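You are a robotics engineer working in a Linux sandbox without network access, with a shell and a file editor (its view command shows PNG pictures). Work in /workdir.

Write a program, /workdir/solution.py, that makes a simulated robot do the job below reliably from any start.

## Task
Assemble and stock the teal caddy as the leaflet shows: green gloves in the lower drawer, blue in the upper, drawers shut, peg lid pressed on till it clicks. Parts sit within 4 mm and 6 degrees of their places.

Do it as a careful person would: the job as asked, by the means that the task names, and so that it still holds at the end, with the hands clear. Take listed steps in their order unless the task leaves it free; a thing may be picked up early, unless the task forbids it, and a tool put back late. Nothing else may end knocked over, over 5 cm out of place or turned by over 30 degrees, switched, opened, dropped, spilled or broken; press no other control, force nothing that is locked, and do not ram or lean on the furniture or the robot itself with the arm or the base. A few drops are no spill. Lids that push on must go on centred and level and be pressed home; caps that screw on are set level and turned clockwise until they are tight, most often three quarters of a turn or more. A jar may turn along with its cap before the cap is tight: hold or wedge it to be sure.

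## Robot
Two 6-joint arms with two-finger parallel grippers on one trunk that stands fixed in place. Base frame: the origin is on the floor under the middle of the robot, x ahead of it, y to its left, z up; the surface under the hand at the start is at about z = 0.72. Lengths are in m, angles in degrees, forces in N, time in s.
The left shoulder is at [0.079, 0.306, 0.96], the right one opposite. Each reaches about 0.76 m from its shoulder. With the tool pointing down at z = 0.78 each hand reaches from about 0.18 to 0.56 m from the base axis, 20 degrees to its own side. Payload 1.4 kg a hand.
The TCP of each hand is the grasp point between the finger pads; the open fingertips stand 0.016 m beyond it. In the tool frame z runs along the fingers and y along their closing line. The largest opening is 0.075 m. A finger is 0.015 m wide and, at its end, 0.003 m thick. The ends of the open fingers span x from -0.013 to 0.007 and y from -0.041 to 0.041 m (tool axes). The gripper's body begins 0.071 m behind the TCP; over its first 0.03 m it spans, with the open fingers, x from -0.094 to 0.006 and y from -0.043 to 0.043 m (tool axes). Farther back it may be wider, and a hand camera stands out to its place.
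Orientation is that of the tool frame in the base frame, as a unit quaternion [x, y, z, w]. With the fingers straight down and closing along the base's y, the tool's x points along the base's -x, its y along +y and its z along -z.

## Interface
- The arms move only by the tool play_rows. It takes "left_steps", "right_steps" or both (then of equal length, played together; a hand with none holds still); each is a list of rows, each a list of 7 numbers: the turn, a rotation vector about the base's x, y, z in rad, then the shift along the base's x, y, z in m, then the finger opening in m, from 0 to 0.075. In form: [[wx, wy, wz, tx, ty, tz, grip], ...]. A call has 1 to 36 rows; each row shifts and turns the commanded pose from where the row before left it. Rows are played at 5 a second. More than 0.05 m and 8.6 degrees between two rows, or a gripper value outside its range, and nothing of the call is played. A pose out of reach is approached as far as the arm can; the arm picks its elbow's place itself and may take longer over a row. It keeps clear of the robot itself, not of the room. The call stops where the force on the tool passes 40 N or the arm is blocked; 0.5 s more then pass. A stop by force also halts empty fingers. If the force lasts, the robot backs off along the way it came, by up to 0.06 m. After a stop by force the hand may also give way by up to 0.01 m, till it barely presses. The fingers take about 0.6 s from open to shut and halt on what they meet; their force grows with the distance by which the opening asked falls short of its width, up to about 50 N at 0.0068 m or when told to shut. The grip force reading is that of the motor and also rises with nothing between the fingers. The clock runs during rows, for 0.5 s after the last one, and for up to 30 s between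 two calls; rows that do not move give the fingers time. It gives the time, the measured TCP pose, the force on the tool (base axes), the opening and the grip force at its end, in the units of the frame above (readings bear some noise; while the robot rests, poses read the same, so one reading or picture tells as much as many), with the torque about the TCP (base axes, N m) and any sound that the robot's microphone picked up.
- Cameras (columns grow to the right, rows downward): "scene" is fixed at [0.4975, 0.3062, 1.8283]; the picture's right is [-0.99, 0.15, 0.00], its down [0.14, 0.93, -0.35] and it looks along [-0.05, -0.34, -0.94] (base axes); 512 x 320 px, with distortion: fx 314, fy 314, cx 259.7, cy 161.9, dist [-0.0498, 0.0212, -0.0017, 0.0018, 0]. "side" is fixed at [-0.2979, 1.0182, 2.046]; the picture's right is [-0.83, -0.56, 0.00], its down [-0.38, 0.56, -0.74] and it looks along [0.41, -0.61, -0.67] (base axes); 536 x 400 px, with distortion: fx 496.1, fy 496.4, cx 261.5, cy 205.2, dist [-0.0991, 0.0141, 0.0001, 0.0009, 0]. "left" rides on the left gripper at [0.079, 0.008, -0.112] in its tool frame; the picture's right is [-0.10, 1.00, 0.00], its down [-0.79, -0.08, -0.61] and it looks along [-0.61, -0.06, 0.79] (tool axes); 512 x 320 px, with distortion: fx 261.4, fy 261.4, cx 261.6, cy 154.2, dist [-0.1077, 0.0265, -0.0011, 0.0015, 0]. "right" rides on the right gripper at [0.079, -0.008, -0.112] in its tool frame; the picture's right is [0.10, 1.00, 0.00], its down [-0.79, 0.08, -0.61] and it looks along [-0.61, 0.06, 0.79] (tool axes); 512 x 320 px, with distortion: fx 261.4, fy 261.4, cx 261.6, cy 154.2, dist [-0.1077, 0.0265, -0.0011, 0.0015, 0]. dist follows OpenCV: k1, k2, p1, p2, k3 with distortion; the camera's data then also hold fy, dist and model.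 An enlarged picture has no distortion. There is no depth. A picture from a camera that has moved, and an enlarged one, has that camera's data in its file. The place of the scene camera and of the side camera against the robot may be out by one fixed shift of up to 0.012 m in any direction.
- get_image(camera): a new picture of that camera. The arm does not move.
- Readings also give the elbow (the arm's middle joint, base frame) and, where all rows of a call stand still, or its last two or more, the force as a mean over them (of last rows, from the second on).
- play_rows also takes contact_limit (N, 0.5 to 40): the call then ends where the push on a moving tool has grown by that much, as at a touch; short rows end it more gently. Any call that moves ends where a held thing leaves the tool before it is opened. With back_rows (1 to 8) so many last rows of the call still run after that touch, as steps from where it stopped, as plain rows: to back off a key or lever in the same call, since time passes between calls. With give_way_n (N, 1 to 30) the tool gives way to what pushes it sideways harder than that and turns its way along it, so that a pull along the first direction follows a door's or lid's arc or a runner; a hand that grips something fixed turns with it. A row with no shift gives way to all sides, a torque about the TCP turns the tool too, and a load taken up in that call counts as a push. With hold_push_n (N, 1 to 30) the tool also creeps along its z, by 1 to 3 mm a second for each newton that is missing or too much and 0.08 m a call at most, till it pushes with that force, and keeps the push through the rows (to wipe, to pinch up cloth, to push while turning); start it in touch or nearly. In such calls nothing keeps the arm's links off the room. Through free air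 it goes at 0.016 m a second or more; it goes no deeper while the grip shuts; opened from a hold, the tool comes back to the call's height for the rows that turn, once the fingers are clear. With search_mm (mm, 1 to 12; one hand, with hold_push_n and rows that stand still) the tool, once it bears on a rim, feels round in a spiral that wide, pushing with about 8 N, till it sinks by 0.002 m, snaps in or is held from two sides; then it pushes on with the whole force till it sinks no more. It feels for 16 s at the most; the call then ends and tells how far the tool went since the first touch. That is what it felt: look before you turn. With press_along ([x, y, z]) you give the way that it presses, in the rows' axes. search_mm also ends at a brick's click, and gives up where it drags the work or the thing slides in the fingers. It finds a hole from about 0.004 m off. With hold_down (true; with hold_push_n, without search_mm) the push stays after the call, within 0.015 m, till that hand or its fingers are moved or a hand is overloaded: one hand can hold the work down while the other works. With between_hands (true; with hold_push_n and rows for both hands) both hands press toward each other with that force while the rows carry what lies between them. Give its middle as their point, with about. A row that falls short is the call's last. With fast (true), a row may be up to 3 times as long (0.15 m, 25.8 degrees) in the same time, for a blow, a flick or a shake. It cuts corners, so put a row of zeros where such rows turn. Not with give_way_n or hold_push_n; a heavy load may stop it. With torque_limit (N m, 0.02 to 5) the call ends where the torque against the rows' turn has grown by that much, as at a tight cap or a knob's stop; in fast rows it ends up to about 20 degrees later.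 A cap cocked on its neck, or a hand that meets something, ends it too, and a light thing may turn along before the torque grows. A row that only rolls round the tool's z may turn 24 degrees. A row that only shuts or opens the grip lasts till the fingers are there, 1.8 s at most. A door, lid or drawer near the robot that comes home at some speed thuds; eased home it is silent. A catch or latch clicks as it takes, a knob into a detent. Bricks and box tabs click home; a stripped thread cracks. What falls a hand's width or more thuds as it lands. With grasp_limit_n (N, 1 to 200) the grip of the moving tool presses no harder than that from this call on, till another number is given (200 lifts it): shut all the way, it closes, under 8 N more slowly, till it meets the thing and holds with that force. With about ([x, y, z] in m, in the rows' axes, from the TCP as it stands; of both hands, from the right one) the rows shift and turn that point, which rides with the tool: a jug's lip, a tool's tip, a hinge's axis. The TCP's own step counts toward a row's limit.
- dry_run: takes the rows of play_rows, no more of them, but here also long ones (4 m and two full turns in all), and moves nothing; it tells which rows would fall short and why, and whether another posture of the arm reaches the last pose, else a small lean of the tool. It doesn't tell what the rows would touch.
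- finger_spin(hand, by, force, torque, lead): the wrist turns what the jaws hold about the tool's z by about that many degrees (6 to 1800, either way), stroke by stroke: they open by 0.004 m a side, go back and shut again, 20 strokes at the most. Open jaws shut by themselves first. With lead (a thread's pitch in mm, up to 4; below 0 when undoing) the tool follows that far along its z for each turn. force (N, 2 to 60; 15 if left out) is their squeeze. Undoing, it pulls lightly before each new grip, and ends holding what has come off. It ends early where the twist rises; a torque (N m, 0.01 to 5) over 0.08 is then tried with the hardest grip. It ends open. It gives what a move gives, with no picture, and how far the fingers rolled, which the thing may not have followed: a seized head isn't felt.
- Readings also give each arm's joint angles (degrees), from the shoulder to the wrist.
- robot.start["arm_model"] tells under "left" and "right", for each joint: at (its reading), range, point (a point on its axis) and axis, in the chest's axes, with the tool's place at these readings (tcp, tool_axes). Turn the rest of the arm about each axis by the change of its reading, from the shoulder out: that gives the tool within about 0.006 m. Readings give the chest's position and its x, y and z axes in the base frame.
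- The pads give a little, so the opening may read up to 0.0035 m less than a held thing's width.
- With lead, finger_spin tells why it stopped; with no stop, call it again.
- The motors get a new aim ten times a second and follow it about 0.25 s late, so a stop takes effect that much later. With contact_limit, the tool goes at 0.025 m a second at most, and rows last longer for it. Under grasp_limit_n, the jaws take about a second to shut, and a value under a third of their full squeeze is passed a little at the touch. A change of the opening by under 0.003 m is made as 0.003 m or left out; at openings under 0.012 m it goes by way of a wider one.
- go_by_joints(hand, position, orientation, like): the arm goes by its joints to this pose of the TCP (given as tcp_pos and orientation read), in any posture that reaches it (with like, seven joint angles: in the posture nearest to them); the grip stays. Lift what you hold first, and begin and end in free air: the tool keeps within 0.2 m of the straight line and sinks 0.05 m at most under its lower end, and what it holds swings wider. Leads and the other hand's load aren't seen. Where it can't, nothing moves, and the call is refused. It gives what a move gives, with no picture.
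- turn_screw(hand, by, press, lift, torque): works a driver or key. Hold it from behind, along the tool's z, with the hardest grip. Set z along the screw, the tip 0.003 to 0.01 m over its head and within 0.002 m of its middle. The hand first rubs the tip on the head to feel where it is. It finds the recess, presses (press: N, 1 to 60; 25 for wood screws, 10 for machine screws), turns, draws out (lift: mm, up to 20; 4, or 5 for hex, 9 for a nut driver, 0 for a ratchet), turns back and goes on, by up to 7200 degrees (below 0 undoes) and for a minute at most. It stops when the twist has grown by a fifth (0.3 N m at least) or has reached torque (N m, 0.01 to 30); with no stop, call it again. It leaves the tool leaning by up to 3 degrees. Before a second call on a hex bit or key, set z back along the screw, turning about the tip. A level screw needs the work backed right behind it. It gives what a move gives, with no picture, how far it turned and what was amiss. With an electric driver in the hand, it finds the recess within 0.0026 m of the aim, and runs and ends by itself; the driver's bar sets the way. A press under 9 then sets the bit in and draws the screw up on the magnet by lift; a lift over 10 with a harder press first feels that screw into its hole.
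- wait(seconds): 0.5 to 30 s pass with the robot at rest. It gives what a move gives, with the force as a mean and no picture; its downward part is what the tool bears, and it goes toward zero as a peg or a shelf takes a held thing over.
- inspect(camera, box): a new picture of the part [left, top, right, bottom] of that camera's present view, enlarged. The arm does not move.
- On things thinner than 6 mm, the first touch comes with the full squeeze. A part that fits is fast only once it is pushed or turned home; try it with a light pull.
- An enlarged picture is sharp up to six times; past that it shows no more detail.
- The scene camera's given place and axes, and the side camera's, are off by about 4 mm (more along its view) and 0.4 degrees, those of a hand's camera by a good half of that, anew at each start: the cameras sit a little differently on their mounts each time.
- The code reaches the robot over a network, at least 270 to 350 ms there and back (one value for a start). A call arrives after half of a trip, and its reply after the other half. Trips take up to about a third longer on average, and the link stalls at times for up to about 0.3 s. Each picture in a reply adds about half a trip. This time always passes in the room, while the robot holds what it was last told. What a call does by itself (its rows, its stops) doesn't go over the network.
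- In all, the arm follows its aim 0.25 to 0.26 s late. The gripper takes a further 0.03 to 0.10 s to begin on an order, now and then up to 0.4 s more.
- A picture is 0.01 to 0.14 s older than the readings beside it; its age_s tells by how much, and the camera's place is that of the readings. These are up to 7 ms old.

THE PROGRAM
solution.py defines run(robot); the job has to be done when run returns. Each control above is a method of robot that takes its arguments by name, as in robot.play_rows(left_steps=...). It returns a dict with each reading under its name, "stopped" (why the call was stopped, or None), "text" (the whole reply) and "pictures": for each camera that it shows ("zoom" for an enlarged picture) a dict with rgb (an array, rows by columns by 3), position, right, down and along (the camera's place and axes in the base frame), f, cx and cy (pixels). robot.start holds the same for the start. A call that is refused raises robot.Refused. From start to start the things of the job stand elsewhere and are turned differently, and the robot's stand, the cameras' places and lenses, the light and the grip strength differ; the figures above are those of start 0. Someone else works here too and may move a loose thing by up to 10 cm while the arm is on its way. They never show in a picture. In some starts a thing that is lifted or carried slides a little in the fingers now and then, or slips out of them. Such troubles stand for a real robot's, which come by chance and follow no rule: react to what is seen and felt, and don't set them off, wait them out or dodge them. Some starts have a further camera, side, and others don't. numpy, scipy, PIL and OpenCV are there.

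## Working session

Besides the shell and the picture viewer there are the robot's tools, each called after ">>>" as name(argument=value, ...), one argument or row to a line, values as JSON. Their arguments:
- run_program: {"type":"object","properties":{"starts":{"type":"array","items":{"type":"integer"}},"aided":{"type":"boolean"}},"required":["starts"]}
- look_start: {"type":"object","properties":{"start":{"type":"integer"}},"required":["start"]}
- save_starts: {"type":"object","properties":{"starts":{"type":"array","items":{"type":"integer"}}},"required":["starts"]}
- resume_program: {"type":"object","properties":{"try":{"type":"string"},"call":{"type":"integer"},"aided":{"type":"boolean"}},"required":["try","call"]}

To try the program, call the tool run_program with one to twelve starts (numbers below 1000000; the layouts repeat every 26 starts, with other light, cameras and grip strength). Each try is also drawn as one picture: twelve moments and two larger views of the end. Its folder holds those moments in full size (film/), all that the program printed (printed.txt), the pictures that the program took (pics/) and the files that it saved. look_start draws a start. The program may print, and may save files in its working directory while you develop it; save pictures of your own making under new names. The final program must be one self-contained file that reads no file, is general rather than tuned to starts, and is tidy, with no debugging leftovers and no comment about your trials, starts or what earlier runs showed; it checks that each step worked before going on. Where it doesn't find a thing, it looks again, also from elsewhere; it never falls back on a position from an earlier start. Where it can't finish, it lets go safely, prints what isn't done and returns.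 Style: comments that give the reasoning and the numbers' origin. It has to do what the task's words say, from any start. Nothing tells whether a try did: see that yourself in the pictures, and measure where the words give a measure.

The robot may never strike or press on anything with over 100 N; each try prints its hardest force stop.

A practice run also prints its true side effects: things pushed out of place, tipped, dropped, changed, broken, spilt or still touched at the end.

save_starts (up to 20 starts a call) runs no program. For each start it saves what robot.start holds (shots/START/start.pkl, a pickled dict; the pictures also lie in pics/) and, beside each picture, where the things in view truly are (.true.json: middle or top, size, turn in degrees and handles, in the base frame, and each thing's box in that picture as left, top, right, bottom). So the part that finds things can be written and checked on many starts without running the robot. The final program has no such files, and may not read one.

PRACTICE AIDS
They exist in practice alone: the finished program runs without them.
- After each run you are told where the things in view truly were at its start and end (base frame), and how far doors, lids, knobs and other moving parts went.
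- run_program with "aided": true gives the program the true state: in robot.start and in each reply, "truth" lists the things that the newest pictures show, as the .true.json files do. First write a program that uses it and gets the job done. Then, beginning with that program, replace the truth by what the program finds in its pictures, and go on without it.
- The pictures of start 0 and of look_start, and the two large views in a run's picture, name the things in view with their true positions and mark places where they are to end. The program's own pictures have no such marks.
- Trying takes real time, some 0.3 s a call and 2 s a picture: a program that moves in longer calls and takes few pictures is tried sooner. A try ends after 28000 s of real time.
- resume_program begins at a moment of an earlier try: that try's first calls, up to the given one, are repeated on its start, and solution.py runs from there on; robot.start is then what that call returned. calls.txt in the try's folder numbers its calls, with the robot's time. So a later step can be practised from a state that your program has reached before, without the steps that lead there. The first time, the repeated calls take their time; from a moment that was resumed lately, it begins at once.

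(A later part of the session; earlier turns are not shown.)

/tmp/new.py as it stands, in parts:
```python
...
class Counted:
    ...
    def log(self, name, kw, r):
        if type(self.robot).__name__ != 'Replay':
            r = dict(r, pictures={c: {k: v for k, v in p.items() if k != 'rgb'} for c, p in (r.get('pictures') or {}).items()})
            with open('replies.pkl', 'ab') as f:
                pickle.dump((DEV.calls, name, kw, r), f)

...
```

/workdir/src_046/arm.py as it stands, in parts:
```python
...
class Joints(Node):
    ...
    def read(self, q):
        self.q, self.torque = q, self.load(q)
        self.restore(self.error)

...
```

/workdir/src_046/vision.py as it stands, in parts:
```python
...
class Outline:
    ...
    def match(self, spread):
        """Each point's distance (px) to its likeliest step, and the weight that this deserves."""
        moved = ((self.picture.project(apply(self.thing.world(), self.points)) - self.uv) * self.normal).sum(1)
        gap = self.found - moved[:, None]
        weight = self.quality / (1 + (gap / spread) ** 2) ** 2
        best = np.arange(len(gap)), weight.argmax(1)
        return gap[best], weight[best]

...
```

```bash
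cd /workdir && cat src/arm.py && sed -n 1,200p src/debug.py
```

```text
# ---------------------------------------------------------------- an arm

class Joints(Node):
    """The arm from its foot to its tool. Its errors: each joint's zero, and how far each yields under its load."""

    def __init__(self, chain, foot):
        super().__init__(np.eye(4), foot)
        self.chain, self.home, self.error = chain, foot.local.copy(), np.zeros(12)
        self.read(chain.at)

    def load(self, q):
        """Gravity's torque on the joints (N m) for rough link masses; only its pattern over postures matters."""
        T, P, A = self.chain.links(q)
        places = np.array([P[1], (P[1] + P[2]) / 2, (P[2] + P[3]) / 2, P[3], P[5], apply(T, [-0.04, 0, -0.11])])
        weights = np.outer([0, 1.3, 1.0, 0.45, 0.35, 0.7], [0, 0, -9.81])
        return np.array([np.cross(places[i:] - P[i], weights[i:]).sum(0) @ A[i] for i in range(6)])

    def read(self, q):
        self.q, self.torque = q, self.load(q)
        self.restore(self.error)

    def state(self):
        return self.error

    def restore(self, state):
        self.error = state
        T, self.points, self.axes = self.chain.links(self.q + self.offsets(self.torque))
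        self.local = inv(self.home) @ T

    def offsets(self, torque):
        return self.error[:6] + self.error[6:] * torque

    def nudge(self, change):
        self.restore(self.error + change)

    def slopes(self):
        J = adjoint(self.parent.world() @ inv(self.home)) @ np.c_[np.cross(self.points, self.axes), self.axes].T
        return np.c_[J, J * self.torque]


def between(A, B, share):
    return pose(rot(share * rotvec(B[:3, :3] @ A[:3, :3].T)) @ A[:3, :3], A[:3, 3] + share * (B[:3, 3] - A[:3, 3]))


def line(A, B, pace):
    """Poses from A (left out) to B, at most pace mm apart; a degree counts as 4 mm, about the hand's length."""
    mm, degrees = apart(A, B)
    n = max(1, math.ceil(max(mm, 4 * degrees) / pace))
    return [between(A, B, (k + 1) / n) for k in range(n)]


def gap_between(a, b):
    """The least distance between two sets of balls."""
    return (np.linalg.norm(a[:, None, :3] - b[:, :3], axis=2) - a[:, None, 3] - b[:, 3]).min()


class Arm:
    """Moves one hand to true poses, through what is believed about its errors."""

    # Half the dead zone that friction gives each joint, from the lag between command and reading.
    PLAY = np.radians([0.12, 0.22, 0.22, 0.2, 0.2, 0.12])
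    # In free air a joint rests up to this far from its command; more than that means that the hand touches something.
    LAG = math.radians(1.5)
    # What the joints' errors leave unexplained; it changes with the posture.
    DRIFT = spreads(1.0, 0.2)
    # The motors' torque for each radian that a joint is held back (N m), from force readings against a fixed thing.
    STIFFNESS = np.array([80, 80, 80, 10, 10, 10])
    # The force is reckoned from the motors' torque, which tells nothing along an arm that is nearly straight.
    STRAIGHTEST = math.radians(14)
    # Each joint's zero may be some degrees off, and its sag some tenths of a degree for each N m.
    DOUBT = np.radians([2.5] * 6 + [0.01, 0.1, 0.3, 0.5, 0.5, 0.01])
    OPEN = 0.075

    def __init__(self, robot, belief, hand):
        self.robot, self.belief, self.hand, self.side = robot, belief, hand, 1 if hand == 'left' else -1
        start = robot.start
        self.chain = Chain(start['arm_model'][hand], pose(np.array(start['chest axes']).T, start['chest position']))
        self.mount = inv(self.chain.tool) @ camera_pose(start['pictures'][hand])
        self.foot = belief.add(Node(pose(None, self.chain.point[0])), spreads(5, 0.4))
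        self.joints = belief.add(Joints(self.chain, self.foot), self.DOUBT)
        self.tool = belief.add(Node(np.eye(4), self.joints, hand_shape(self.OPEN), 0.0007), self.DRIFT)
        self.camera = belief.add(Node(self.mount, self.tool), spreads(2.5, 0.25))
        self.view = Picture(start['pictures'][hand], self.camera)
        self.back = wrist_shape(1000 * self.mount[1, 3])
        # Beside the trunk it is out of the way and out of the scene camera's view.
        self.rest = pose(None, (0.2, self.side * 0.45, 0.96)) @ aim(self.side * 45, 10)
        self.command, self.aim = self.chain.tool, self.chain.at
        self.way, self.bias = np.zeros(6), np.zeros(6)
        self.opening = self.grip = self.OPEN
        self.source = self.width = None
        self.parked, self.adrift, self.heard = False, False, ''
        self.skins = {}

    @property
    def held(self):
        return next((node for node in self.belief.nodes if node.parent is self.tool and node is not self.camera), None)

    def solids(self, opening):
        return hand_shape(round(opening, 3)) + self.back

    def skin(self, opening):
        """Points all over the hand at this opening."""
        key = round(opening, 3)
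        if key not in self.skins:
            self.skins[key] = np.vstack([skin(hand_shape(key)[1:] + self.back[1:], 0.005),
                                         skin(hand_shape(key)[:1] + self.back[:1], 0.012)])
        return self.skins[key]

    def balls(self, T):
        """Balls (middle and radius) round the arm as it reads with the tool at T, sized by where dry_run lets two arms meet."""
        T, P, A = self.chain.links(self.solve([T], False)[0][0])
        # The forearm starts 63 mm above the elbow's axis.
        knee = P[2] + 0.063 * np.cross(P[3] - P[2], A[2]) / np.linalg.norm(P[3] - P[2])
        hand = np.array([(-43, 0, -163, 40), (-43, 0, -115, 40), (-43, 0, -55, 35), (0, 0, -5, 25), (85, 0, -120, 15),
                         *itertools.product((-83, 3), (-56, 56), [-62], [12])]) / 1000
        return np.vstack([np.linspace((*knee, 0.068), (*P[3], 0.056), 7), (*P[2], 0.06), (*P[4], 0.046),
                          np.c_[apply(T, hand[:, :3]), hand[:, 3]]])

    def arc(self, start, goal):
        """The tool's poses as all joints turn evenly from one pose to the other."""
        a, b = self.chain.inverse([start, goal])[0]
        return [start] + [self.chain.forward(q) for q in np.linspace(a, b, 3 + int(np.abs(b - a).max() / 0.03))[1:-1]] + [goal]

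    def note(self, T):
        """Takes in a reading of the tool's pose."""
        q = self.chain.inverse(T)[0][0]
        moved = np.linalg.norm(q - self.joints.q)
        self.joints.read(q)
        if moved > 0.003:
            kept, slot = math.exp(-moved / 0.6), self.tool.slot
            self.tool.local = between(np.eye(4), self.tool.local, kept)
            self.belief.P[slot] *= kept
            self.belief.P[:, slot] *= kept
            self.belief.loosen(self.tool, np.hypot(self.DRIFT * math.sqrt(1 - kept ** 2), spreads(0.25, 0.04)))

    def picture(self, points=None):
        """The camera's whole view, or the part round these points enlarged."""
        if points is None:
            data = self.robot.get_image(camera=self.hand)['pictures'][self.hand]
        else:
            data = self.robot.inspect(camera=self.hand, box=self.view.box_round(points))['pictures']['zoom']
        self.note(camera_pose(data) @ inv(self.mount))
        return Picture(data, self.camera)

    def solve(self, poses, exact=True):
        """The joint readings at which the tool truly has these poses, and how much farther the elbow could stretch there."""
        least = self.STRAIGHTEST + max(self.joints.offsets(self.joints.torque)[2], 0)
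        q, bend = self.chain.inverse(self.joints.home @ inv(self.foot.local) @ np.array(poses) @ inv(self.tool.local), least)
        torques = np.array([self.joints.load(each) for each in q]) if exact else self.joints.torque
        return q - self.joints.offsets(torques), bend - least

    def ease(self, poses):
        """0 where a pose is barely reached, 1 where elbow, joint ranges and trunk leave plenty of room."""
        q, spare = self.solve(poses, False)
        margin = np.minimum(q - self.chain.range[:, 0], self.chain.range[:, 1] - q).min(1)
        # The robot keeps the hand's camera clear of its shoulders and the beam under them; these limits are dry_run's.
        x, _, z = self.chain.carry(q, self.mount[:3, 3]).T
        ahead = x - np.interp(z, (0.9, 0.95, 1.0, 1.05), (0.197, 0.16, 0.16, 0.05))
        return np.min([np.degrees(spare) / 28, (np.degrees(margin) - 2) / 12, ahead / 0.015], 0, initial=1)

    def follow(self, angles, learn=LAG):
        """Plays rows that lead the joints through these readings, and learns up to so much of the lag that is left."""
        rows = []
        for q in np.clip(angles, *(self.chain.range + (0.015, -0.015)).T):
            self.way = np.clip(self.way + 2 * (q - self.aim) / self.PLAY, -1, 1)
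            self.aim = q
            goal = self.chain.forward(q + self.bias + self.PLAY * self.way)
            for T in line(self.command, goal, 34):
                rows.append([*rotvec(T[:3, :3] @ self.command[:3, :3].T), *(T[:3, 3] - self.command[:3, 3]), self.grip])
                self.command = T
        for first in range(0, len(rows), 36):
            amiss = self.play(rows[first:first + 36])
            if amiss:
                return amiss
        if learn:
            if self.adrift:
                self.command, self.adrift = self.chain.forward(self.joints.q + self.PLAY * self.way), False
            else:
                self.bias = np.clip(self.bias + 0.8 * np.clip(self.aim - self.joints.q, -0.02, 0.02), -learn, learn)
            self.aim = self.joints.q
        return None

    def take(self, reply):
        """Takes in a reply's readings, and gives the pose among them."""
        reading = pose(Rotation.from_quat(reply[self.hand + '_orientation']).as_matrix(), reply[self.hand + '_tcp_pos'])
        self.note(reading)
        self.heard += reply.get('heard') or ''
        self.opening = reply[self.hand + '_opening']
        self.tool.solids = hand_shape(self.opening)
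        tell(self, reply)  #dev
        return reading

    def play(self, rows, **options):
        """Tells why the rows were stopped or fell short, if they did."""
        try:
            reply = self.robot.play_rows(**{self.hand + '_steps': np.array(rows, float).tolist()}, **options)
            amiss = reply['stopped'] or next((reply[key] for key in reply if 'out of reach' in key), None)
            self.take(reply)
        except self.robot.Refused as refusal:
            amiss = str(refusal)
        if amiss:
            # The robot goes on from a pose that it measured under load. Only the next move in free air shows which.
            self.command, self.adrift = self.take(self.robot.wait(seconds=1)), True
            self.aim, self.way, self.bias = self.joints.q, np.zeros(6), np.zeros(6)
        return amiss

    def move(self, *goals, pace=10, learn=LAG):
        """Straight from goal to goal, pace mm a row."""
        poses, self.parked = [self.tool.world()], False
        for goal in goals:
            poses += line(poses[-1], goal, pace)
        return self.follow(self.solve(poses[1:])[0], learn)

    def settle(self, goal, within, tries=3, learn=LAG):
        """Moves till the tool is within so many mm of the goal, as far as friction lets it."""
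        for _ in range(tries):
            mm, degrees = apart(self.tool.world(), goal)
            if max(mm, 2 * degrees) < within or self.move(goal, pace=4, learn=learn):
                break

    def haul(self, goal):
        """Moves a load that drags. The lag that it causes is learnt, and forgotten at the end to leave no strain."""
        bias = self.bias
        self.settle(goal, 2.0, 4, 4 * self.LAG)
        self.bias = bias
        self.follow([self.joints.q], 0)

    def press(self, force):
        """Pushes on what the tool touches with this force (N, base axes), and eases off again.

        The wrist is eight times softer than the elbow, so a straight command would push sideways as well.
        """
        q = self.joints.q
        T, points, axes = self.chain.links(q)
        lag = np.cross(axes, T[:3, 3] - points) @ force / self.STIFFNESS
        self.follow([q + share * lag for share in np.sin(np.linspace(0, math.pi, 21)[1:]) ** 2], 0)

    def set_grip(self, opening, **options):
        self.grip = float(np.clip(opening, 0, self.OPEN))
        self.play([[0] * 6 + [self.grip]] * 2, **options)

    def is_holding(self):
        """The pads give, so the opening reads up to 3.5 mm less than a held part is wide."""
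        return max(self.width - 0.0045, 0.001) < self.opening < self.width + 0.003

    def release(self):
        """Openings under 12 mm are only reached by way of a wider one."""
        self.set_grip(max(self.width + 0.007, 0.013))


# ---------------------------------------------------------------- development only
import pickle, sys, types, time, os
np.set_printoptions(precision=2, suppress=True, linewidth=220)
DEV = types.SimpleNamespace(calls=0, truth={}, spent={}, t0=time.time(), show=True, quiet=False)


def note(*a, out=False):
    words = [f'[{DEV.calls}]'] + [f'{x:.2f}' if isinstance(x, (float, np.floating)) else x for x in a]
    with open('log.txt', 'a') as f:
        print(*words, file=f)
    if out:
        print(*words)


def tw(A, B):
    t = twist_between(A, B)
    return np.r_[t[:3] * 1000, np.degrees(t[3:])]


class Counted:
    def __init__(self, robot):
        self.robot, self.start, self.Refused = robot, robot.start, robot.Refused
        self.log('start', {}, self.start)

    def log(self, name, kw, r):
        if type(self.robot).__name__ != 'Replay':
            r = dict(r, pictures={c: {k: v for k, v in p.items() if k != 'rgb'} for c, p in (r.get('pictures') or {}).items()})
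            with open('replies.pkl', 'ab') as f:
                pickle.dump((DEV.calls, name, kw, r), f)

    def __getattr__(self, name):
        def call(**kw):
            t = time.time()
            r = getattr(self.robot, name)(**kw)
            DEV.spent[name] = np.add(DEV.spent.get(name, 0), (1, time.time() - t, max(len(kw.get('left_steps', [])), len(kw.get('right_steps', [])))))
            DEV.calls += 1
            self.log(name, kw, r)
            if r.get('truth'):
                DEV.truth = r['truth']
            return r
        return call


def tell(arm, r):
    text = [l for l in r['text'].splitlines() if any(w in l.lower() for w in ('sound', 'click', 'thud', 'heard', 'felt', 'sank', 'touch', 'reach'))]
    if not DEV.quiet or text or r['stopped']:
        note(' ', arm.hand[0], 'tcp', arm.tool.world()[:3, 3] * 1000, 'lag', (arm.chain.forward(arm.joints.q)[:3, 3] - arm.chain.forward(arm.aim)[:3, 3]) * 1000,
             'F', r[arm.hand + '_ft_force'], 'op', 1000 * arm.opening, r['stopped'] or '', *text)


def show(bench, pics, name, hits=None):
    if hits is not None:
        note('look', name, ' '.join(f"{getattr(t, 'kind', 'hand')}:{support(h):.2f}/{len(h)}" for t, h in hits.items() if len(h) > 8 and 'holder' not in getattr(t, 'kind', '')))
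    if not DEV.show:
        return
    ims, scene = [], bench.scene()
    with open('looks.pkl', 'ab') as f:
        pickle.dump(dict(call=DEV.calls, name=name, truth=DEV.truth, things=[(t.kind, t.world(), t.parent is not None and t.parent is not bench.caddy) for t in scene[:-2]],
                         hands=[(a.tool.world(), a.opening) for a in bench.arms],
                         pics=[dict(p.raw, pose=p.node.world(), rgb=cv2.imencode('.jpg', p.raw['rgb'], [cv2.IMWRITE_JPEG_QUALITY, 96])[1])
                               for p in (pics if isinstance(pics, list) else [pics])]), f)
    for pic in pics if isinstance(pics, list) else [pics]:
        scale = 1.5 if pic.size[1] < 400 else 1
        im = cv2.resize(np.clip(pic.rgb[:, :, ::-1] * 1.3, 0, 255).astype(np.uint8), None, fx=scale, fy=scale, interpolation=cv2.INTER_CUBIC)
        for o in bench.belief.outlines([pic], scene[1:], scene):
            o.measure(3)
            for (u, v), w, s in zip((o.uv + 0.5) * scale - 0.5, o.match(2.0)[1], o.clear):
                cv2.circle(im, (int(round(u)), int(round(v))), 1, (0, 255, 0) if w > 0.25 else ((0, 0, 255) if s else (255, 0, 255)), -1)
        ims.append(im)
    cv2.imwrite(f'o{DEV.calls:03d}_{name}.jpg', np.hstack(ims), [cv2.IMWRITE_JPEG_QUALITY, 88])


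def true_of(part):
    """The truth about a thing; of a Thing, as the believed middle less the true one."""
    name = part if isinstance(part, str) else part.kind
    found = [t for t in DEV.truth or [] if dict(lid='peg lid').get(name, name) in t['name']]
    if isinstance(part, str):
        return [(*(round(1000 * v) for v in t['centre']), t['yaw'], t['tilt']) for t in found]
    middle = apply(part.world(), (part.low + part.high) / 2)
    t = min(found, key=lambda t: np.linalg.norm(middle - t['centre']), default=None)
    return '' if t is None else f"off {np.round(1000 * (middle - t['centre'])).astype(int)} tilt {t['tilt']}"


def tell_plan(value, f):
    g = f.grasp
    note('plan', f.step.name, f.arm.hand, value, 'turn', heading(inv(f.step.seat) @ f.seat), 'last', f.last[2, 3] * 1000, 'at', g[:3, 3] * 1000,
         'azimuth', round(math.degrees(math.atan2(g[1, 2], g[0, 2]))), 'tilt', round(math.degrees(math.acos(-g[2, 2]))))


class Saver(pickle.Pickler):
    def persistent_id(self, obj):
        if isinstance(obj, Counted):
            return ('robot',)
        if isinstance(obj, Step):
            return ('step', STEPS.index(obj))
        if isinstance(obj, type) and globals().get(obj.__name__) is obj and obj is not Rotation:
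            return ('class', obj.__name__)
        return None

    def reducer_override(self, obj):
        if not isinstance(obj, type) and globals().get(type(obj).__name__) is type(obj) and not isinstance(obj, Counted):
            state = {k: v for k, v in obj.__dict__.items()}
            if isinstance(obj, Thing):
                state['solids'] = None
            if isinstance(obj, Picture):
                state['changes'], state['maps'], state['raw'] = {}, {}, None
                if obj not in DEV.keep:
                    state['rgb'] = None
            if isinstance(obj, Arm):
                state['skins'] = {}
                state.pop('play', None)
            return object.__new__, (type(obj),), state
        return NotImplemented


def truths(kind):
    return [(np.round(1000 * np.array(t['centre'])).astype(int).tolist(), t['yaw'], t['tilt']) for t in DEV.truth or [] if dict(lid='peg lid').get(kind, kind) in t['name']]


def checkpoint(job, name, extra=None):
    note('checkpoint', name, f'real {time.time() - DEV.t0:.0f} s, cpu {time.process_time():.0f} s', DEV.spent)
    DEV.keep, job.extra, job.truth = extra[1] if extra else [], extra, DEV.truth
    with open(f'{"fk" if extra else "ck"}{DEV.calls:03d}.pkl', 'wb') as f:
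        Saver(f).dump(job)
    job.extra = None


def load_job(path, robot):
    class Loader(pickle.Unpickler):
        def persistent_load(self, pid):
            return robot if pid[0] == 'robot' else STEPS[pid[1]] if pid[0] == 'step' else globals()[pid[1]]
    job = Loader(open(path, 'rb')).load()
    DEV.calls = int(os.path.basename(path)[2:-4])
    for n in job.belief.nodes:
        if isinstance(n, Thing):
            n.solids, n.round = SHAPES[n.kind], YAWS.get(n.kind) == [0]
    job.belief.bar = BAR
    job.berth = getattr(job, 'berth', BERTH)
    for a in job.arms:
        a.__dict__.pop('held', None)
        a.adrift = getattr(a, 'adrift', False)
        a.back, a.tool.solids = wrist_shape(1000 * a.mount[1, 3]), hand_shape(a.opening)
    return job
```

```bash
cd /workdir && for r in 046_start279 041_start266; do echo == $r; awk '/checkpoint the back divider/{f=1} /checkpoint the front right/{f=0} f' runs/$r/log.txt | sed -E 's/  +/ /g; s/\[ /[/g; s/ \]/]/g' | grep -E " at \[|rub|TROUBLE|plan|tcp" | cut -c1-200 | head -60; done
```

```text
== 046_start279
[78] l tcp [199.03 450.98 959.1] lag [-0.63 0.69 -0.35] F [-0.7, -1.2, -0.3] op 75.00 
[79] r tcp [648.97 -109.51 865.43] lag [-0.41 -0.07 -0.12] F [0.0, 0.1, -0.1] op 21.10 
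[81] r tcp [649.48 -107.97 844.82] lag [-0.38 1.92 2.79] F [-5.6, -3.7, 1.1] op 21.10 
[83] r tcp [649.88 -109.13 839.27] lag [0.02 0.99 -0.74] F [0.2, 0.1, 0.0] op 21.10 
[84] r tcp [650.29 -110.7 821.54] lag [0.46 -0.61 1.53] F [-5.5, -2.4, 1.2] op 21.10 
[85] r tcp [650.07 -112. 820.48] lag [-0.2 -1.3 -1.1] F [-0.3, -0.6, -0.1] op 2.80 
[86] r tcp [643.11 -113.82 820.87] lag [0.91 -2.8 0.37] F [-2.6, -0.2, 0.7] op 2.80 
[87] r tcp [642.87 -110.95 820.85] lag [0.49 0.15 0.4] F [-1.7, -0.8, -2.2] op 2.80 
[88] r tcp [642.56 -110.26 821.57] lag [-0.3 0.7 0.7] F [0.2, -0.3, -1.6] op 2.80 
[90] r tcp [633.01 -89.1 821.] lag [2.36 -6.68 -0.06] F [-1.4, -2.7, -0.2] op 2.80 
[91] r tcp [632.97 -86.8 821.1] lag [2.17 -4.4 0.2] F [2.7, 0.0, 0.3] op 2.80 
[92] r tcp [631.99 -84.13 820.55] lag [1.07 -1.7 -0.29] F [-1.6, -1.4, -0.5] op 2.80 
[93] r tcp [630.99 -82.76 821.43] lag [0.07 -0.3 0.52] F [0.8, -2.0, -0.6] op 2.80 
[94] r tcp [631.2 -84.25 821.15] lag [0.3 -1.5 -0.3] F [1.2, 0.7, -1.0] op 2.80 
[96] r tcp [630.72 -83.74 820.23] lag [-0.1 -0.9 -0.8] F [1.1, 0.7, -0.7] op 12.70 
[97] r tcp [631.5 -83.94 853.73] lag [0.83 -0.11 -1.67] F [0.2, -0.6, -1.0] op 12.70 
[98] plan the back divider right 0.00 turn 0.00 last 0.00 at [-5. 0. 42.] azimuth 0 tilt 40
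[99] r tcp [200.73 -449.86 960.06] lag [0.65 0.47 -0.15] F [0.4, -0.1, 0.6] op 12.70 
[100] l tcp [465.21 62.66 1041.45] lag [-4.95 -1.64 -1.49] F [-2.0, 0.4, 0.4] op 75.00 
[102] r tcp [492.62 -219.71 810.06] lag [-3.46 -3.84 -1.03] F [-0.6, -0.3, 0.4] op 21.70 
[104] r tcp [496.39 -216.38 788.08] lag [0.41 -0.78 0.06] F [-1.1, 0.3, 0.8] op 21.70 
[106] r tcp [498.21 -214.33 767.03] lag [1.94 1.26 0.98] F [-0.5, -0.6, 2.0] op 21.70 
[107] r tcp [496.41 -216.49 766.18] lag [0.22 -0.91 0.16] F [1.9, 0.6, -1.4] op 21.70 
[108] r tcp [496.51 -216.5 765.91] lag [0.1 -0. -0.3] F [0.0, -0.3, 0.8] op 3.10 
[109] r tcp [654.21 -161.05 845.46] lag [-0.11 1.25 -1.64] F [2.7, 0.2, 1.3] op 3.10 
[111] at [-11.1 1.06 76.18 0.09 0.49 0.03] in hand [0.95 0.03 -0.31 0.03 0.32 0.06] off [-3 -5 0] tilt 0
[112] r tcp [665.6 -161.48 829.38] lag [0.99 0.96 1.44] F [-7.9, -1.3, -0.5] op 3.10 
[114] at [-7.06 2.47 59.07 0.19 6.35 0.22] in hand [0.64 0.03 -0.41 0.06 0.24 0.07] off [-2 -5 -1] tilt 6
[115] r tcp [665.95 -163.26 830.93] lag [1.11 -0.12 3.42] F [5.1, 1.6, 0.0] op 3.10 
[117] at [-4.53 0.35 61.96 -0.18 6.02 -0.16] in hand [1.02 0.04 -0.39 0.05 0.53 0.08] off [-1 -5 0] tilt 6
[118] r tcp [665.98 -162.95 827.59] lag [0.63 0.38 -0.08] F [3.9, 1.4, 0.8] op 3.10 
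[120] at [-4.1 0.56 58.27 0.27 5.77 0.32] in hand [1.19 0.05 -0.24 0.06 0.38 0.08] off [-2 -5 -1] tilt 5
[121] r tcp [671.12 -164.63 828.53] lag [1.13 -1.15 4.47] F [-7.8, -1.5, 1.0] op 3.10 
[122] r tcp [680.1 -161.65 824.16] lag [12.45 1.6 29.22] F [0.0, -0.3, 4.7] op 3.10 
[124] at [19.05 0.23 57.59 0.11 -3.66 -0.53] in hand [0.86 0.05 -0.16 0.07 0.18 0.08] off [-2 -5 -1] tilt 4
[125] r tcp [663.06 -162.5 833.79] lag [-2.31 0.23 0.55] F [-4.8, -1.5, -0.5] op 3.10 
[126] r tcp [666.84 -160.75 834.44] lag [2.31 1.81 7.06] F [5.8, 0.6, -0.4] op 3.10 
[128] at [-5.07 2.36 63.94 0.21 6.04 0.06] in hand [1.04 0.05 -0.32 0.06 0.57 0.09] off [-2 -5 0] tilt 6
[129] r tcp [665.54 -163.07 825.59] lag [-0.06 0.08 -2.16] F [2.8, 0.1, -0.7] op 3.10 
[131] at [-4.87 0.94 55.85 0.09 5.81 0.17] in hand [1.18 0.06 -0.04 0.06 0.42 0.09] off [-1 -5 -1] tilt 5
[132] r tcp [668.28 -164.96 821.3] lag [-1.65 -1.46 -2.98] F [6.5, 0.9, -0.5] op 3.10 
[133] r tcp [666.88 -165.65 802.99] lag [-0.71 -2.19 7.26] F [-1.8, -0.3, 2.1] op 3.10 
[135] at [0.7 -4.5 34.7 -0.89 0.81 -0.77] in hand [0.92 0.06 0.01 0.05 0.53 0.09] off [-2 -5 0] tilt 1
[135] rub 1.50 3.60
[136] r tcp [666.42 -162.09 795.76] lag [-0.95 -2.78 0.36] F [-7.8, -1.6, 0.7] op 3.10 
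[138] at [-0.46 0.4 27.17 -0.53 1.01 -0.38] in hand [0.91 0.06 -0.3 0.06 0.69 0.09] off [-2 -4 0] tilt 1
[139] r tcp [667.2 -164.39 769.53] lag [-0.07 -1.94 2.54] F [0.1, 0.8, 0.8] op 3.10 
[141] at [0.15 -0.04 0.33 -0.37 0.32 -0.22] in hand [1.52 0.05 -0.16 0.06 0.95 0.09] off [-2 -5 -1] tilt 0
[142] r tcp [667.38 -162.92 769.18] lag [-0.07 -1.84 2.24] F [0.0, 0.2, 0.5] op 13.00 
[143] r tcp [668.68 -165.19 801.98] lag [1.54 -2.08 -2.33] F [-0.7, -0.6, -1.6] op 13.00 
== 041_start266
[78] l tcp [198.44 448.05 959.] lag [-1.7 -1.26 -0.62] F [2.3, 0.2, 0.8] op 75.00 
[79] r tcp [653.31 -114.44 867.9] lag [0.81 2.06 3.03] F [0.8, 0.3, 0.7] op 20.90 
[81] r tcp [653.36 -117.19 844.16] lag [0.54 -1.31 2.31] F [5.0, 3.7, -0.9] op 20.90 
[83] r tcp [652.13 -116.5 820.03] lag [-0.48 0.71 0.08] F [-0.2, 0.2, 0.6] op 20.90 
[84] r tcp [651.85 -116.52 819.95] lag [-0.3 -0. -0.1] F [-1.5, 0.2, 0.5] op 2.60 
[85] r tcp [643.98 -117.53 821.18] lag [0.88 -2.8 1.35] F [4.1, 1.3, 1.0] op 2.60 
[86] r tcp [644.17 -115.4 820.4] lag [1.05 -0.75 0.64] F [-5.2, -3.1, 0.6] op 2.60 
[87] r tcp [644.79 -115.81 821.59] lag [0.6 -0.4 1.2] F [2.0, 1.0, -0.6] op 2.60 
[89] r tcp [631.31 -84.69 820.66] lag [0.99 -7.16 -0.5] F [-3.7, -4.5, 0.5] op 2.60 
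[90] r tcp [630.62 -78.26 820.9] lag [0.37 -0.68 -0.13] F [-1.5, -2.0, 0.1] op 2.60 
[91] r tcp [631.06 -79.05 821.19] lag [0.4 -0.8 0.3] F [-0.7, 0.2, 0.0] op 2.60 
[93] r tcp [630.05 -79.11 820.24] lag [-0.5 -0.7 -0.4] F [-1.3, -0.7, -0.2] op 12.50 
[94] r tcp [628.85 -80.24 851.56] lag [-0.98 -1.06 -3.77] F [-3.4, -3.3, -0.3] op 12.50 
[95] plan the back divider right 0.00 turn 0.00 last 0.00 at [-5. 0. 42.] azimuth 0 tilt 40
[96] r tcp [199.78 -450.21 961.73] lag [-0.6 0.17 0.9] F [0.4, -1.4, 1.2] op 12.50 
[97] l tcp [466.74 67.54 1043.28] lag [-1.34 -1.81 0.63] F [-5.2, 2.2, -3.9] op 75.00 
[99] r tcp [496.98 -170.02 812.57] lag [1.34 2.11 1.81] F [-0.3, -0.4, 0.3] op 21.60 
[101] r tcp [494.2 -172.04 786.2] lag [-0.96 -0.61 -1.91] F [-0.1, -0.3, 0.6] op 21.60 
[103] r tcp [495.27 -172.65 766.59] lag [-0.33 -0.9 0.57] F [1.9, 0.2, 0.3] op 21.60 
[104] r tcp [496.08 -172.95 766.56] lag [0.8 -0.3 -0.] F [-0.4, -0.5, 0.9] op 3.10 
[105] r tcp [653.63 -158.22 844.89] lag [-0.68 -0.24 -3.14] F [-0.5, 0.1, -0.1] op 3.10 
[107] at [-11.36 1.4 75.34 0.11 0.48 0.12] in hand [1.33 0.01 0.58 -0.03 0.49 -0.01] off [-3 -5 -1] tilt 0
[108] r tcp [663.04 -158.65 829.16] lag [-0.86 0.13 0.28] F [-8.2, -1.6, -0.8] op 3.10 
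[110] at [-9.8 -0.56 58.56 -0.28 6.55 -0.1] in hand [1.71 -0. 0.11 -0.05 0.56 -0.02] off [-3 -5 -1] tilt 6
[111] r tcp [665.76 -157.85 832.03] lag [0.77 0.41 3.6] F [-5.2, -1.7, -0.1] op 3.10 
[113] at [-5.08 0.69 62.91 0.1 6.01 0.04] in hand [1.68 -0.01 0.08 -0.09 0.75 -0.03] off [-2 -5 0] tilt 6
[114] r tcp [664.95 -158.69 825.28] lag [-0.06 -0.32 -3.13] F [2.9, 0.0, -0.3] op 3.10 
[116] at [-5.63 0.12 55.58 0.07 6.05 0.] in hand [1.75 -0.01 0.18 -0.11 0.55 -0.03] off [-3 -4 -1] tilt 6
[117] r tcp [663.38 -159. 829.55] lag [-1.65 -0.56 1.03] F [-7.3, -1.7, -0.3] op 3.10 
[119] at [-6.15 -0.62 62.1 -0.31 6.06 0.4] in hand [1.53 -0.02 -0.04 -0.12 0.53 -0.03] off [-3 -5 0] tilt 6
[120] r tcp [670.42 -159.23 821.24] lag [0.57 -0.93 -3.03] F [8.7, 2.8, 0.0] op 3.10 
[121] r tcp [681.31 -154. 824.3] lag [12.78 4.21 29.87] F [0.0, 0.1, 5.8] op 3.10 
[123] at [20.86 3.21 57.65 0.57 -3.78 -0.57] in hand [1.03 -0.02 0.6 -0.11 0.2 -0.04] off [-3 -5 -1] tilt 4
[123] rub 1.50
[124] r tcp [683.34 -153.47 825.88] lag [16.21 4.48 31.72] F [0.9, 0.6, 5.6] op 3.10 
[126] at [20.9 4.42 57.83 0.79 -4.33 -0.58] in hand [1.22 -0.03 0.17 -0.1 0.2 -0.04] off [-4 -4 -1] tilt 4
[126] rub 2.50
[127] r tcp [683.89 -154.08 825.84] lag [16.26 3.59 31.74] F [-3.3, -0.9, 4.6] op 3.10 
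[129] at [21.37 5.68 57.08 1.16 -4.44 -0.09] in hand [1.32 -0.01 0.97 -0.11 0.16 -0.04] off [-2 -5 -1] tilt 5
[129] rub 3.50
[130] r tcp [684.93 -152.62 825.68] lag [17.07 5.5 31.] F [-2.4, -1.6, 3.6] op 3.10 
[132] at [21.7 6.68 57.35 1.21 -4.33 -0.11] in hand [1.25 -0. 0.73 -0.12 0.28 -0.03] off [-2 -5 -1] tilt 5
[133] r tcp [666.52 -157.55 828.5] lag [0.3 0.52 -5.25] F [1.1, 0.0, 0.0] op 3.10 
[134] r tcp [667.63 -156.69 832.07] lag [2.31 1.17 4.28] F [-3.0, -1.3, -0.9] op 3.10 
[136] at [-11.59 1.57 57. -0.06 6.88 0.06] in hand [2. -0.03 -1.24 -0.13 0.56 -0.04] off [-2 -5 -1] tilt 7
[137] r tcp [665.33 -157.39 824.18] lag [-2.77 1.12 -3.34] F [-6.0, -2.3, -0.5] op 3.10 
[139] at [-9.94 0.86 55.86 0.09 6.78 0.07] in hand [2.48 -0.03 -0.58 -0.16 0.49 -0.06] off [-3 -5 -1] tilt 7
[140] r tcp [669.84 -158.93 828.53] lag [1.3 -0.36 0.66] F [-5.8, -2.2, 0.5] op 3.10 
[142] at [-8.66 -2.12 55.87 -0.3 6.5 -0.15] in hand [2.92 -0.04 -0.8 -0.18 0.4 -0.06] off [-2 -4 -1] tilt 6
[143] r tcp [664.97 -160.13 825.32] lag [-2.47 -1.31 -2.5] F [-2.6, -1.1, 0.1] op 3.10 
[145] at [-10.17 -2.25 56.04 -0.22 6.79 -0.15] in hand [2.57 -0.04 -0.56 -0.19 0.44 -0.07] off [-3 -5 -1] tilt 7
[146] r tcp [664.47 -160.41 810.14] lag [-8.59 -2.39 -15.] F [5.9, 1.7, 0.1] op 3.10 
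[147] r tcp [666.43 -158.91 784.58] lag [-4.58 -0.96 -11.71] F [3.2, 1.6, -1.0] op 3.10 
[149] at [-1.06 -0.78 14.88 -0.49 2. -0.02] in hand [1.89 -0.05 0.27 -0.2 0.24 -0.08] off [-4 -5 -1] tilt 2
[150] r tcp [668.03 -158.56 769.3] lag [-0.5 -0.48 1.64] F [0.8, 0.4, 2.9] op 3.10 
[152] at [-0.62 -0.05 0.84 -0.36 1.05 0.27] in hand [2.19 -0.04 -0.17 -0.19 0.68 -0.08] off [-4 -4 -1] tilt 1
[153] r tcp [667.1 -158.53 765.9] lag [-2. -0.28 -2.76] F [-1.7, -0.6, 1.3] op 13.00 
[154] r tcp [663.02 -159.8 790.06] lag [-3.49 -1.38 -11.07] F [0.3, 0.2, -0.4] op 13.00 
```

```bash
cd /workdir && cat > bd.py <<'EOF'
import glob,re,sys
names=['the long divider','the back divider','the front right divider','the front left divider','the lower drawer','the green gloves','the upper drawer','the blue gloves','the peg lid','the tape roll']
for d in sorted(glob.glob('runs/0*_start*')):
    if int(d[5:8])<int(sys.argv[1]): continue
    try: L=open(d+'/log.txt').read().splitlines()
    except: continue
    cur=None; seg={}
    for l in L:
        m=re.match(r'\[\d+\] checkpoint (.*?) real',l)
        if m and m.group(1) not in('trouble','regrasp'): cur=m.group(1)
        seg.setdefault(cur,[]).append(l)
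    out=[]
    for n in names[:4]:
        s=seg.get(n,[])
        ats=[[float(v) for v in re.search(r'at \[(.*?)\]',l).group(1).split()] for l in s if re.match(r'\[\d+\]\s+at \[',l)]
        out.append(f"{len(ats):2d}/{sum(a[0]>8 for a in ats)}/{sum(' rub ' in l for l in s)}/{sum('TROUBLE' in l for l in s)}")
    s=seg.get(names[1],[])
    p=[l for l in s if ' plan ' in l]
    s8=seg.get('the peg lid',[])
    n8=sum(bool(re.match(r'\[\d+\]\s+at \[',l)) for l in s8)
    print(d[5:],*out,'lid',n8,sum('TROUBLE' in l for l in s8), re.sub(r'.*divider ','',p[0])[:5] if p else '', re.sub(r'.*tilt','tilt',p[0]) if p else '')
EOF
python3 bd.py 33; grep -n "short" src/shapes.py | head; grep -n "'long'" src/shapes.py | head
```

```text
033_start208  7/0/0/0  7/0/0/0  7/0/0/0  4/0/0/0 lid 7 0 right tilt 40
033_start209  4/0/0/0  4/0/0/0  4/0/0/0  5/0/0/0 lid 3 0 right tilt 30
033_start210  7/0/0/0 12/4/3/0  4/0/0/0  4/0/0/0 lid 8 0 right tilt 40
033_start211  7/0/0/0  5/0/0/0  5/0/0/0  7/0/0/0 lid 8 0 right tilt 30
033_start212  7/0/0/0  4/0/0/0  4/0/0/0  6/0/0/0 lid 3 0 right tilt 35
033_start213  5/0/0/0  4/0/0/0  4/0/0/0  4/0/0/0 lid 4 0 right tilt 40
033_start214  6/0/0/0 21/8/6/0  4/0/0/0  5/0/0/0 lid 3 0 right tilt 40
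033_start215  7/0/0/0 122/0/45/7  0/0/0/0  0/0/0/0 lid 0 0 right tilt 50
033_start216  7/0/0/0  6/0/2/0  4/0/0/0  4/0/0/0 lid 6 0 right tilt 45
033_start217  6/0/0/0  5/0/0/0  7/0/0/0  5/0/0/0 lid 16 0 right tilt 40
033_start218  6/0/0/0  5/0/0/0  4/0/0/0  5/0/0/0 lid 5 0 right tilt 40
033_start219  7/0/0/0  4/0/0/0  6/0/0/0  5/0/0/0 lid 5 0 right tilt 30
035_start220  0/0/0/0  0/0/0/0  0/0/0/0  0/0/0/0 lid 0 0  
035_start221  0/0/0/0  0/0/0/0  0/0/0/0  0/0/0/0 lid 0 0  
035_start222  0/0/0/0  0/0/0/0  0/0/0/0  0/0/0/0 lid 0 0  
035_start223  0/0/0/0  0/0/0/0  0/0/0/0  0/0/0/0 lid 0 0  
035_start224  0/0/0/0  0/0/0/0  0/0/0/0  0/0/0/0 lid 0 0  
035_start225  0/0/0/0  0/0/0/0  0/0/0/0  0/0/0/0 lid 0 0  
035_start226  0/0/0/0  0/0/0/0  0/0/0/0  0/0/0/0 lid 0 0  
035_start227  0/0/0/0  0/0/0/0  0/0/0/0  0/0/0/0 lid 0 0  
035_start228  0/0/0/0  0/0/0/0  0/0/0/0  0/0/0/0 lid 0 0  
035_start229  0/0/0/0  0/0/0/0  0/0/0/0  0/0/0/0 lid 0 0  
035_start230  0/0/0/0  0/0/0/0  0/0/0/0  0/0/0/0 lid 0 0  
035_start231  0/0/0/0  0/0/0/0  0/0/0/0  0/0/0/0 lid 0 0  
036_start232  7/0/0/0  5/0/0/0  4/0/0/0  4/0/0/0 lid 11 3 right tilt 40
036_start233  7/0/0/0  8/0/1/0  7/0/0/0  6/0/0/0 lid 4 0 right tilt 40
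036_start234  6/0/0/0  8/0/1/0  7/0/1/0  7/0/0/0 lid 6 0 right tilt 40
036_start235  6/0/0/0  4/0/0/0  4/0/0/0  6/0/0/0 lid 8 0 right tilt 30
036_start236  4/0/0/0  7/0/0/0  8/0/1/0  4/0/0/0 lid 4 1 right tilt 40
036_start237  5/0/1/0  5/0/0/0  4/0/0/0  8/0/0/1 lid 4 0 right tilt 30
036_start238 13/0/0/5  5/0/0/0  4/0/0/0  5/0/0/0 lid 3 0 right tilt 35
036_start239  7/0/0/0  4/0/0/0  4/0/0/0  4/0/0/0 lid 5 0 right tilt 35
036_start240  7/0/0/0 15/4/3/0  4/0/0/0  7/0/0/0 lid 6 0 right tilt 40
036_start241  7/0/0/0  4/0/0/0  7/0/0/0  4/0/0/0 lid 5 0 right tilt 50
036_start242  5/0/0/0  9/0/2/0  4/0/0/0  4/0/0/0 lid 6 0 right tilt 45
036_start243  4/0/0/0  4/0/0/0  4/0/0/0  5/0/0/0 lid 8 0 right tilt 40
037_start244  0/0/0/0  0/0/0/0  0/0/0/0  0/0/0/0 lid 0 0  
037_start245  0/0/0/0  0/0/0/0  0/0/0/0  0/0/0/0 lid 0 0  
037_start246  0/0/0/0  0/0/0/0  0/0/0/0  0/0/0/0 lid 0 0  
038_start246  0/0/0/0  0/0/0/0  0/0/0/0  0/0/0/0 lid 0 0  
039_start247  0/0/0/0  0/0/0/0  0/0/0/0  0/0/0/0 lid 0 0  
039_start248  0/0/0/0  0/0/0/0  0/0/0/0  0/0/0/0 lid 0 0  
039_start249  0/0/0/0  0/0/0/0  0/0/0/0  0/0/0/0 lid 0 0  
039_start250  0/0/0/0  0/0/0/0  0/0/0/0  0/0/0/0 lid 0 0  
039_start251  0/0/0/0  0/0/0/0  0/0/0/0  0/0/0/0 lid 0 0  
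039_start252  0/0/0/0  0/0/0/0  0/0/0/0  0/0/0/0 lid 0 0  
039_start253  0/0/0/0  0/0/0/0  0/0/0/0  0/0/0/0 lid 0 0  
039_start254  0/0/0/0  0/0/0/0  0/0/0/0  0/0/0/0 lid 0 0  
040_start255  0/0/0/0  0/0/0/0  0/0/0/0  0/0/0/0 lid 0 0  
040_start256  0/0/0/0  0/0/0/0  0/0/0/0  0/0/0/0 lid 0 0  
040_start257  0/0/0/0  0/0/0/0  0/0/0/0  0/0/0/0 lid 0 0  
040_start258  0/0/0/0  0/0/0/0  0/0/0/0  0/0/0/0 lid 0 0  
040_start259  0/0/0/0  0/0/0/0  0/0/0/0  0/0/0/0 lid 0 0  
040_start260  0/0/0/0  0/0/0/0  0/0/0/0  0/0/0/0 lid 0 0  
041_start261  6/0/0/0  6/0/0/0  6/0/0/0  4/0/0/0 lid 4 0 right tilt 35
041_start262  4/0/0/0  4/0/0/0  4/0/0/0  5/0/0/0 lid 6 0 right tilt 40
041_start263  6/0/0/0  7/0/0/0  4/0/0/0  7/0/0/0 lid 9 0 right tilt 30
041_start264  7/0/0/0  6/0/2/0  4/0/0/0  5/0/0/0 lid 6 0 right tilt 35
041_start265  5/0/0/0  5/0/1/0  4/0/0/0  4/0/0/0 lid 5 0 right tilt 40
041_start266  7/0/0/0 15/4/3/0  4/0/0/0  5/0/0/0 lid 4 0 right tilt 40
041_start267  4/0/0/0  7/0/0/0  4/0/0/0  4/0/0/0 lid 4 0 right tilt 45
041_start268  6/0/0/0  7/0/0/0  6/0/0/0  5/0/0/0 lid 3 0 right tilt 40
041_start269  5/0/0/0  4/0/0/0  5/0/0/0  4/0/0/0 lid 7 0 right tilt 40
041_start270  6/0/0/0  4/0/0/0  4/0/0/0  7/0/0/0 lid 8 0 right tilt 40
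041_start271  7/0/0/0  4/0/0/0  5/0/0/0  4/0/0/0 lid 4 0 right tilt 35
041_start272  5/0/0/0  4/0/0/0  6/0/0/0  7/0/0/0 lid 27 1 right tilt 40
042_start188  6/0/0/0  7/0/0/0  4/0/0/0  4/0/0/0 lid 5 0 right tilt 40
042_start192 21/0/6/0  5/0/0/0  5/0/0/0  7/0/0/0 lid 4 0 right tilt 40
042_start209  4/0/0/0  6/0/2/0  4/0/0/0  5/0/0/0 lid 5 0 right tilt 30
042_start213  5/0/1/0  4/0/0/0  4/0/0/0  4/0/0/0 lid 8 0 right tilt 40
042_start215 21/0/7/0  4/0/0/0  4/0/0/0  4/0/0/0 lid 6 0 right tilt 45
042_start217  4/0/0/0  6/0/0/0  4/0/0/0  4/0/0/0 lid 7 0 right tilt 40
042_start232  4/0/0/0  5/0/1/0  5/0/0/0  6/0/0/0 lid 3 0 right tilt 40
042_start238  7/0/0/0  6/0/2/0  4/0/0/0  6/0/0/0 lid 6 0 right tilt 35
043_start192  9/0/2/0  5/0/0/0  0/0/0/0  0/0/0/0 lid 0 0 right tilt 40
043_start215  7/0/0/0  7/0/0/0  0/0/0/0  0/0/0/0 lid 0 0 right tilt 45
043_start217  6/0/0/0 12/1/0/0  0/0/0/0  0/0/0/0 lid 0 0 right tilt 35
043_start266  6/0/0/0  7/0/0/0  0/0/0/0  0/0/0/0 lid 0 0 right tilt 40
044_start192  7/0/0/0  6/0/1/0  0/0/0/0  0/0/0/0 lid 0 0 right tilt 40
044_start215  7/0/0/0  7/0/0/0  0/0/0/0  0/0/0/0 lid 0 0 right tilt 40
044_start217  7/0/0/0  4/0/0/0  0/0/0/0  0/0/0/0 lid 0 0 right tilt 40
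044_start266  7/0/0/0  7/0/0/0  0/0/0/0  0/0/0/0 lid 0 0 right tilt 40
045_start192  5/0/0/0  4/0/0/0  0/0/0/0  0/0/0/0 lid 0 0 right tilt 40
045_start215  7/0/0/0  4/0/0/0  0/0/0/0  0/0/0/0 lid 0 0 right tilt 45
045_start217  4/0/0/0  7/0/0/0  0/0/0/0  0/0/0/0 lid 0 0 right tilt 35
045_start266  6/0/0/0 12/1/0/0  0/0/0/0  0/0/0/0 lid 0 0 right tilt 40
046_start273  7/0/0/0  7/0/0/0  4/0/0/0  7/0/0/0 lid 6 0 right tilt 30
046_start274  7/0/0/0  4/0/0/0  4/0/0/0  5/0/0/0 lid 4 0 right tilt 40
046_start275  7/0/0/0  7/0/0/0  5/0/0/0  7/0/2/0 lid 5 0 right tilt 40
046_start276  7/0/0/0  4/0/0/0  4/0/0/0  5/0/0/0 lid 5 0 right tilt 40
046_start277  6/0/0/0  5/0/0/0  4/0/0/0  6/0/0/0 lid 3 0 right tilt 40
046_start278  7/0/0/0  4/0/0/0  4/0/0/0  4/0/0/0 lid 4 0 right tilt 30
046_start279  6/0/0/0 10/1/1/0  6/0/0/0  5/0/0/0 lid 4 0 right tilt 40
046_start280  6/0/0/0  5/0/1/0  4/0/0/0  5/0/0/0 lid 31 1 right tilt 40
046_start281  7/0/0/0  5/0/0/0  4/0/0/0  5/0/0/0 lid 6 0 right tilt 35
046_start282  5/0/0/0  7/0/0/0  4/0/0/0  4/0/0/0 lid 7 0 right tilt 45
046_start283  6/0/0/0  8/1/0/0  6/0/0/0  4/0/0/0 lid 3 0 right tilt 45
046_start284  9/0/2/0  5/0/0/0  7/0/0/0  7/0/0/0 lid 12 0 right tilt 40
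129:    long=divider_shape(151, 58), short=divider_shape(69, 46),
130:    long_holder=holder_shape(79), short_holder=holder_shape(40),
```

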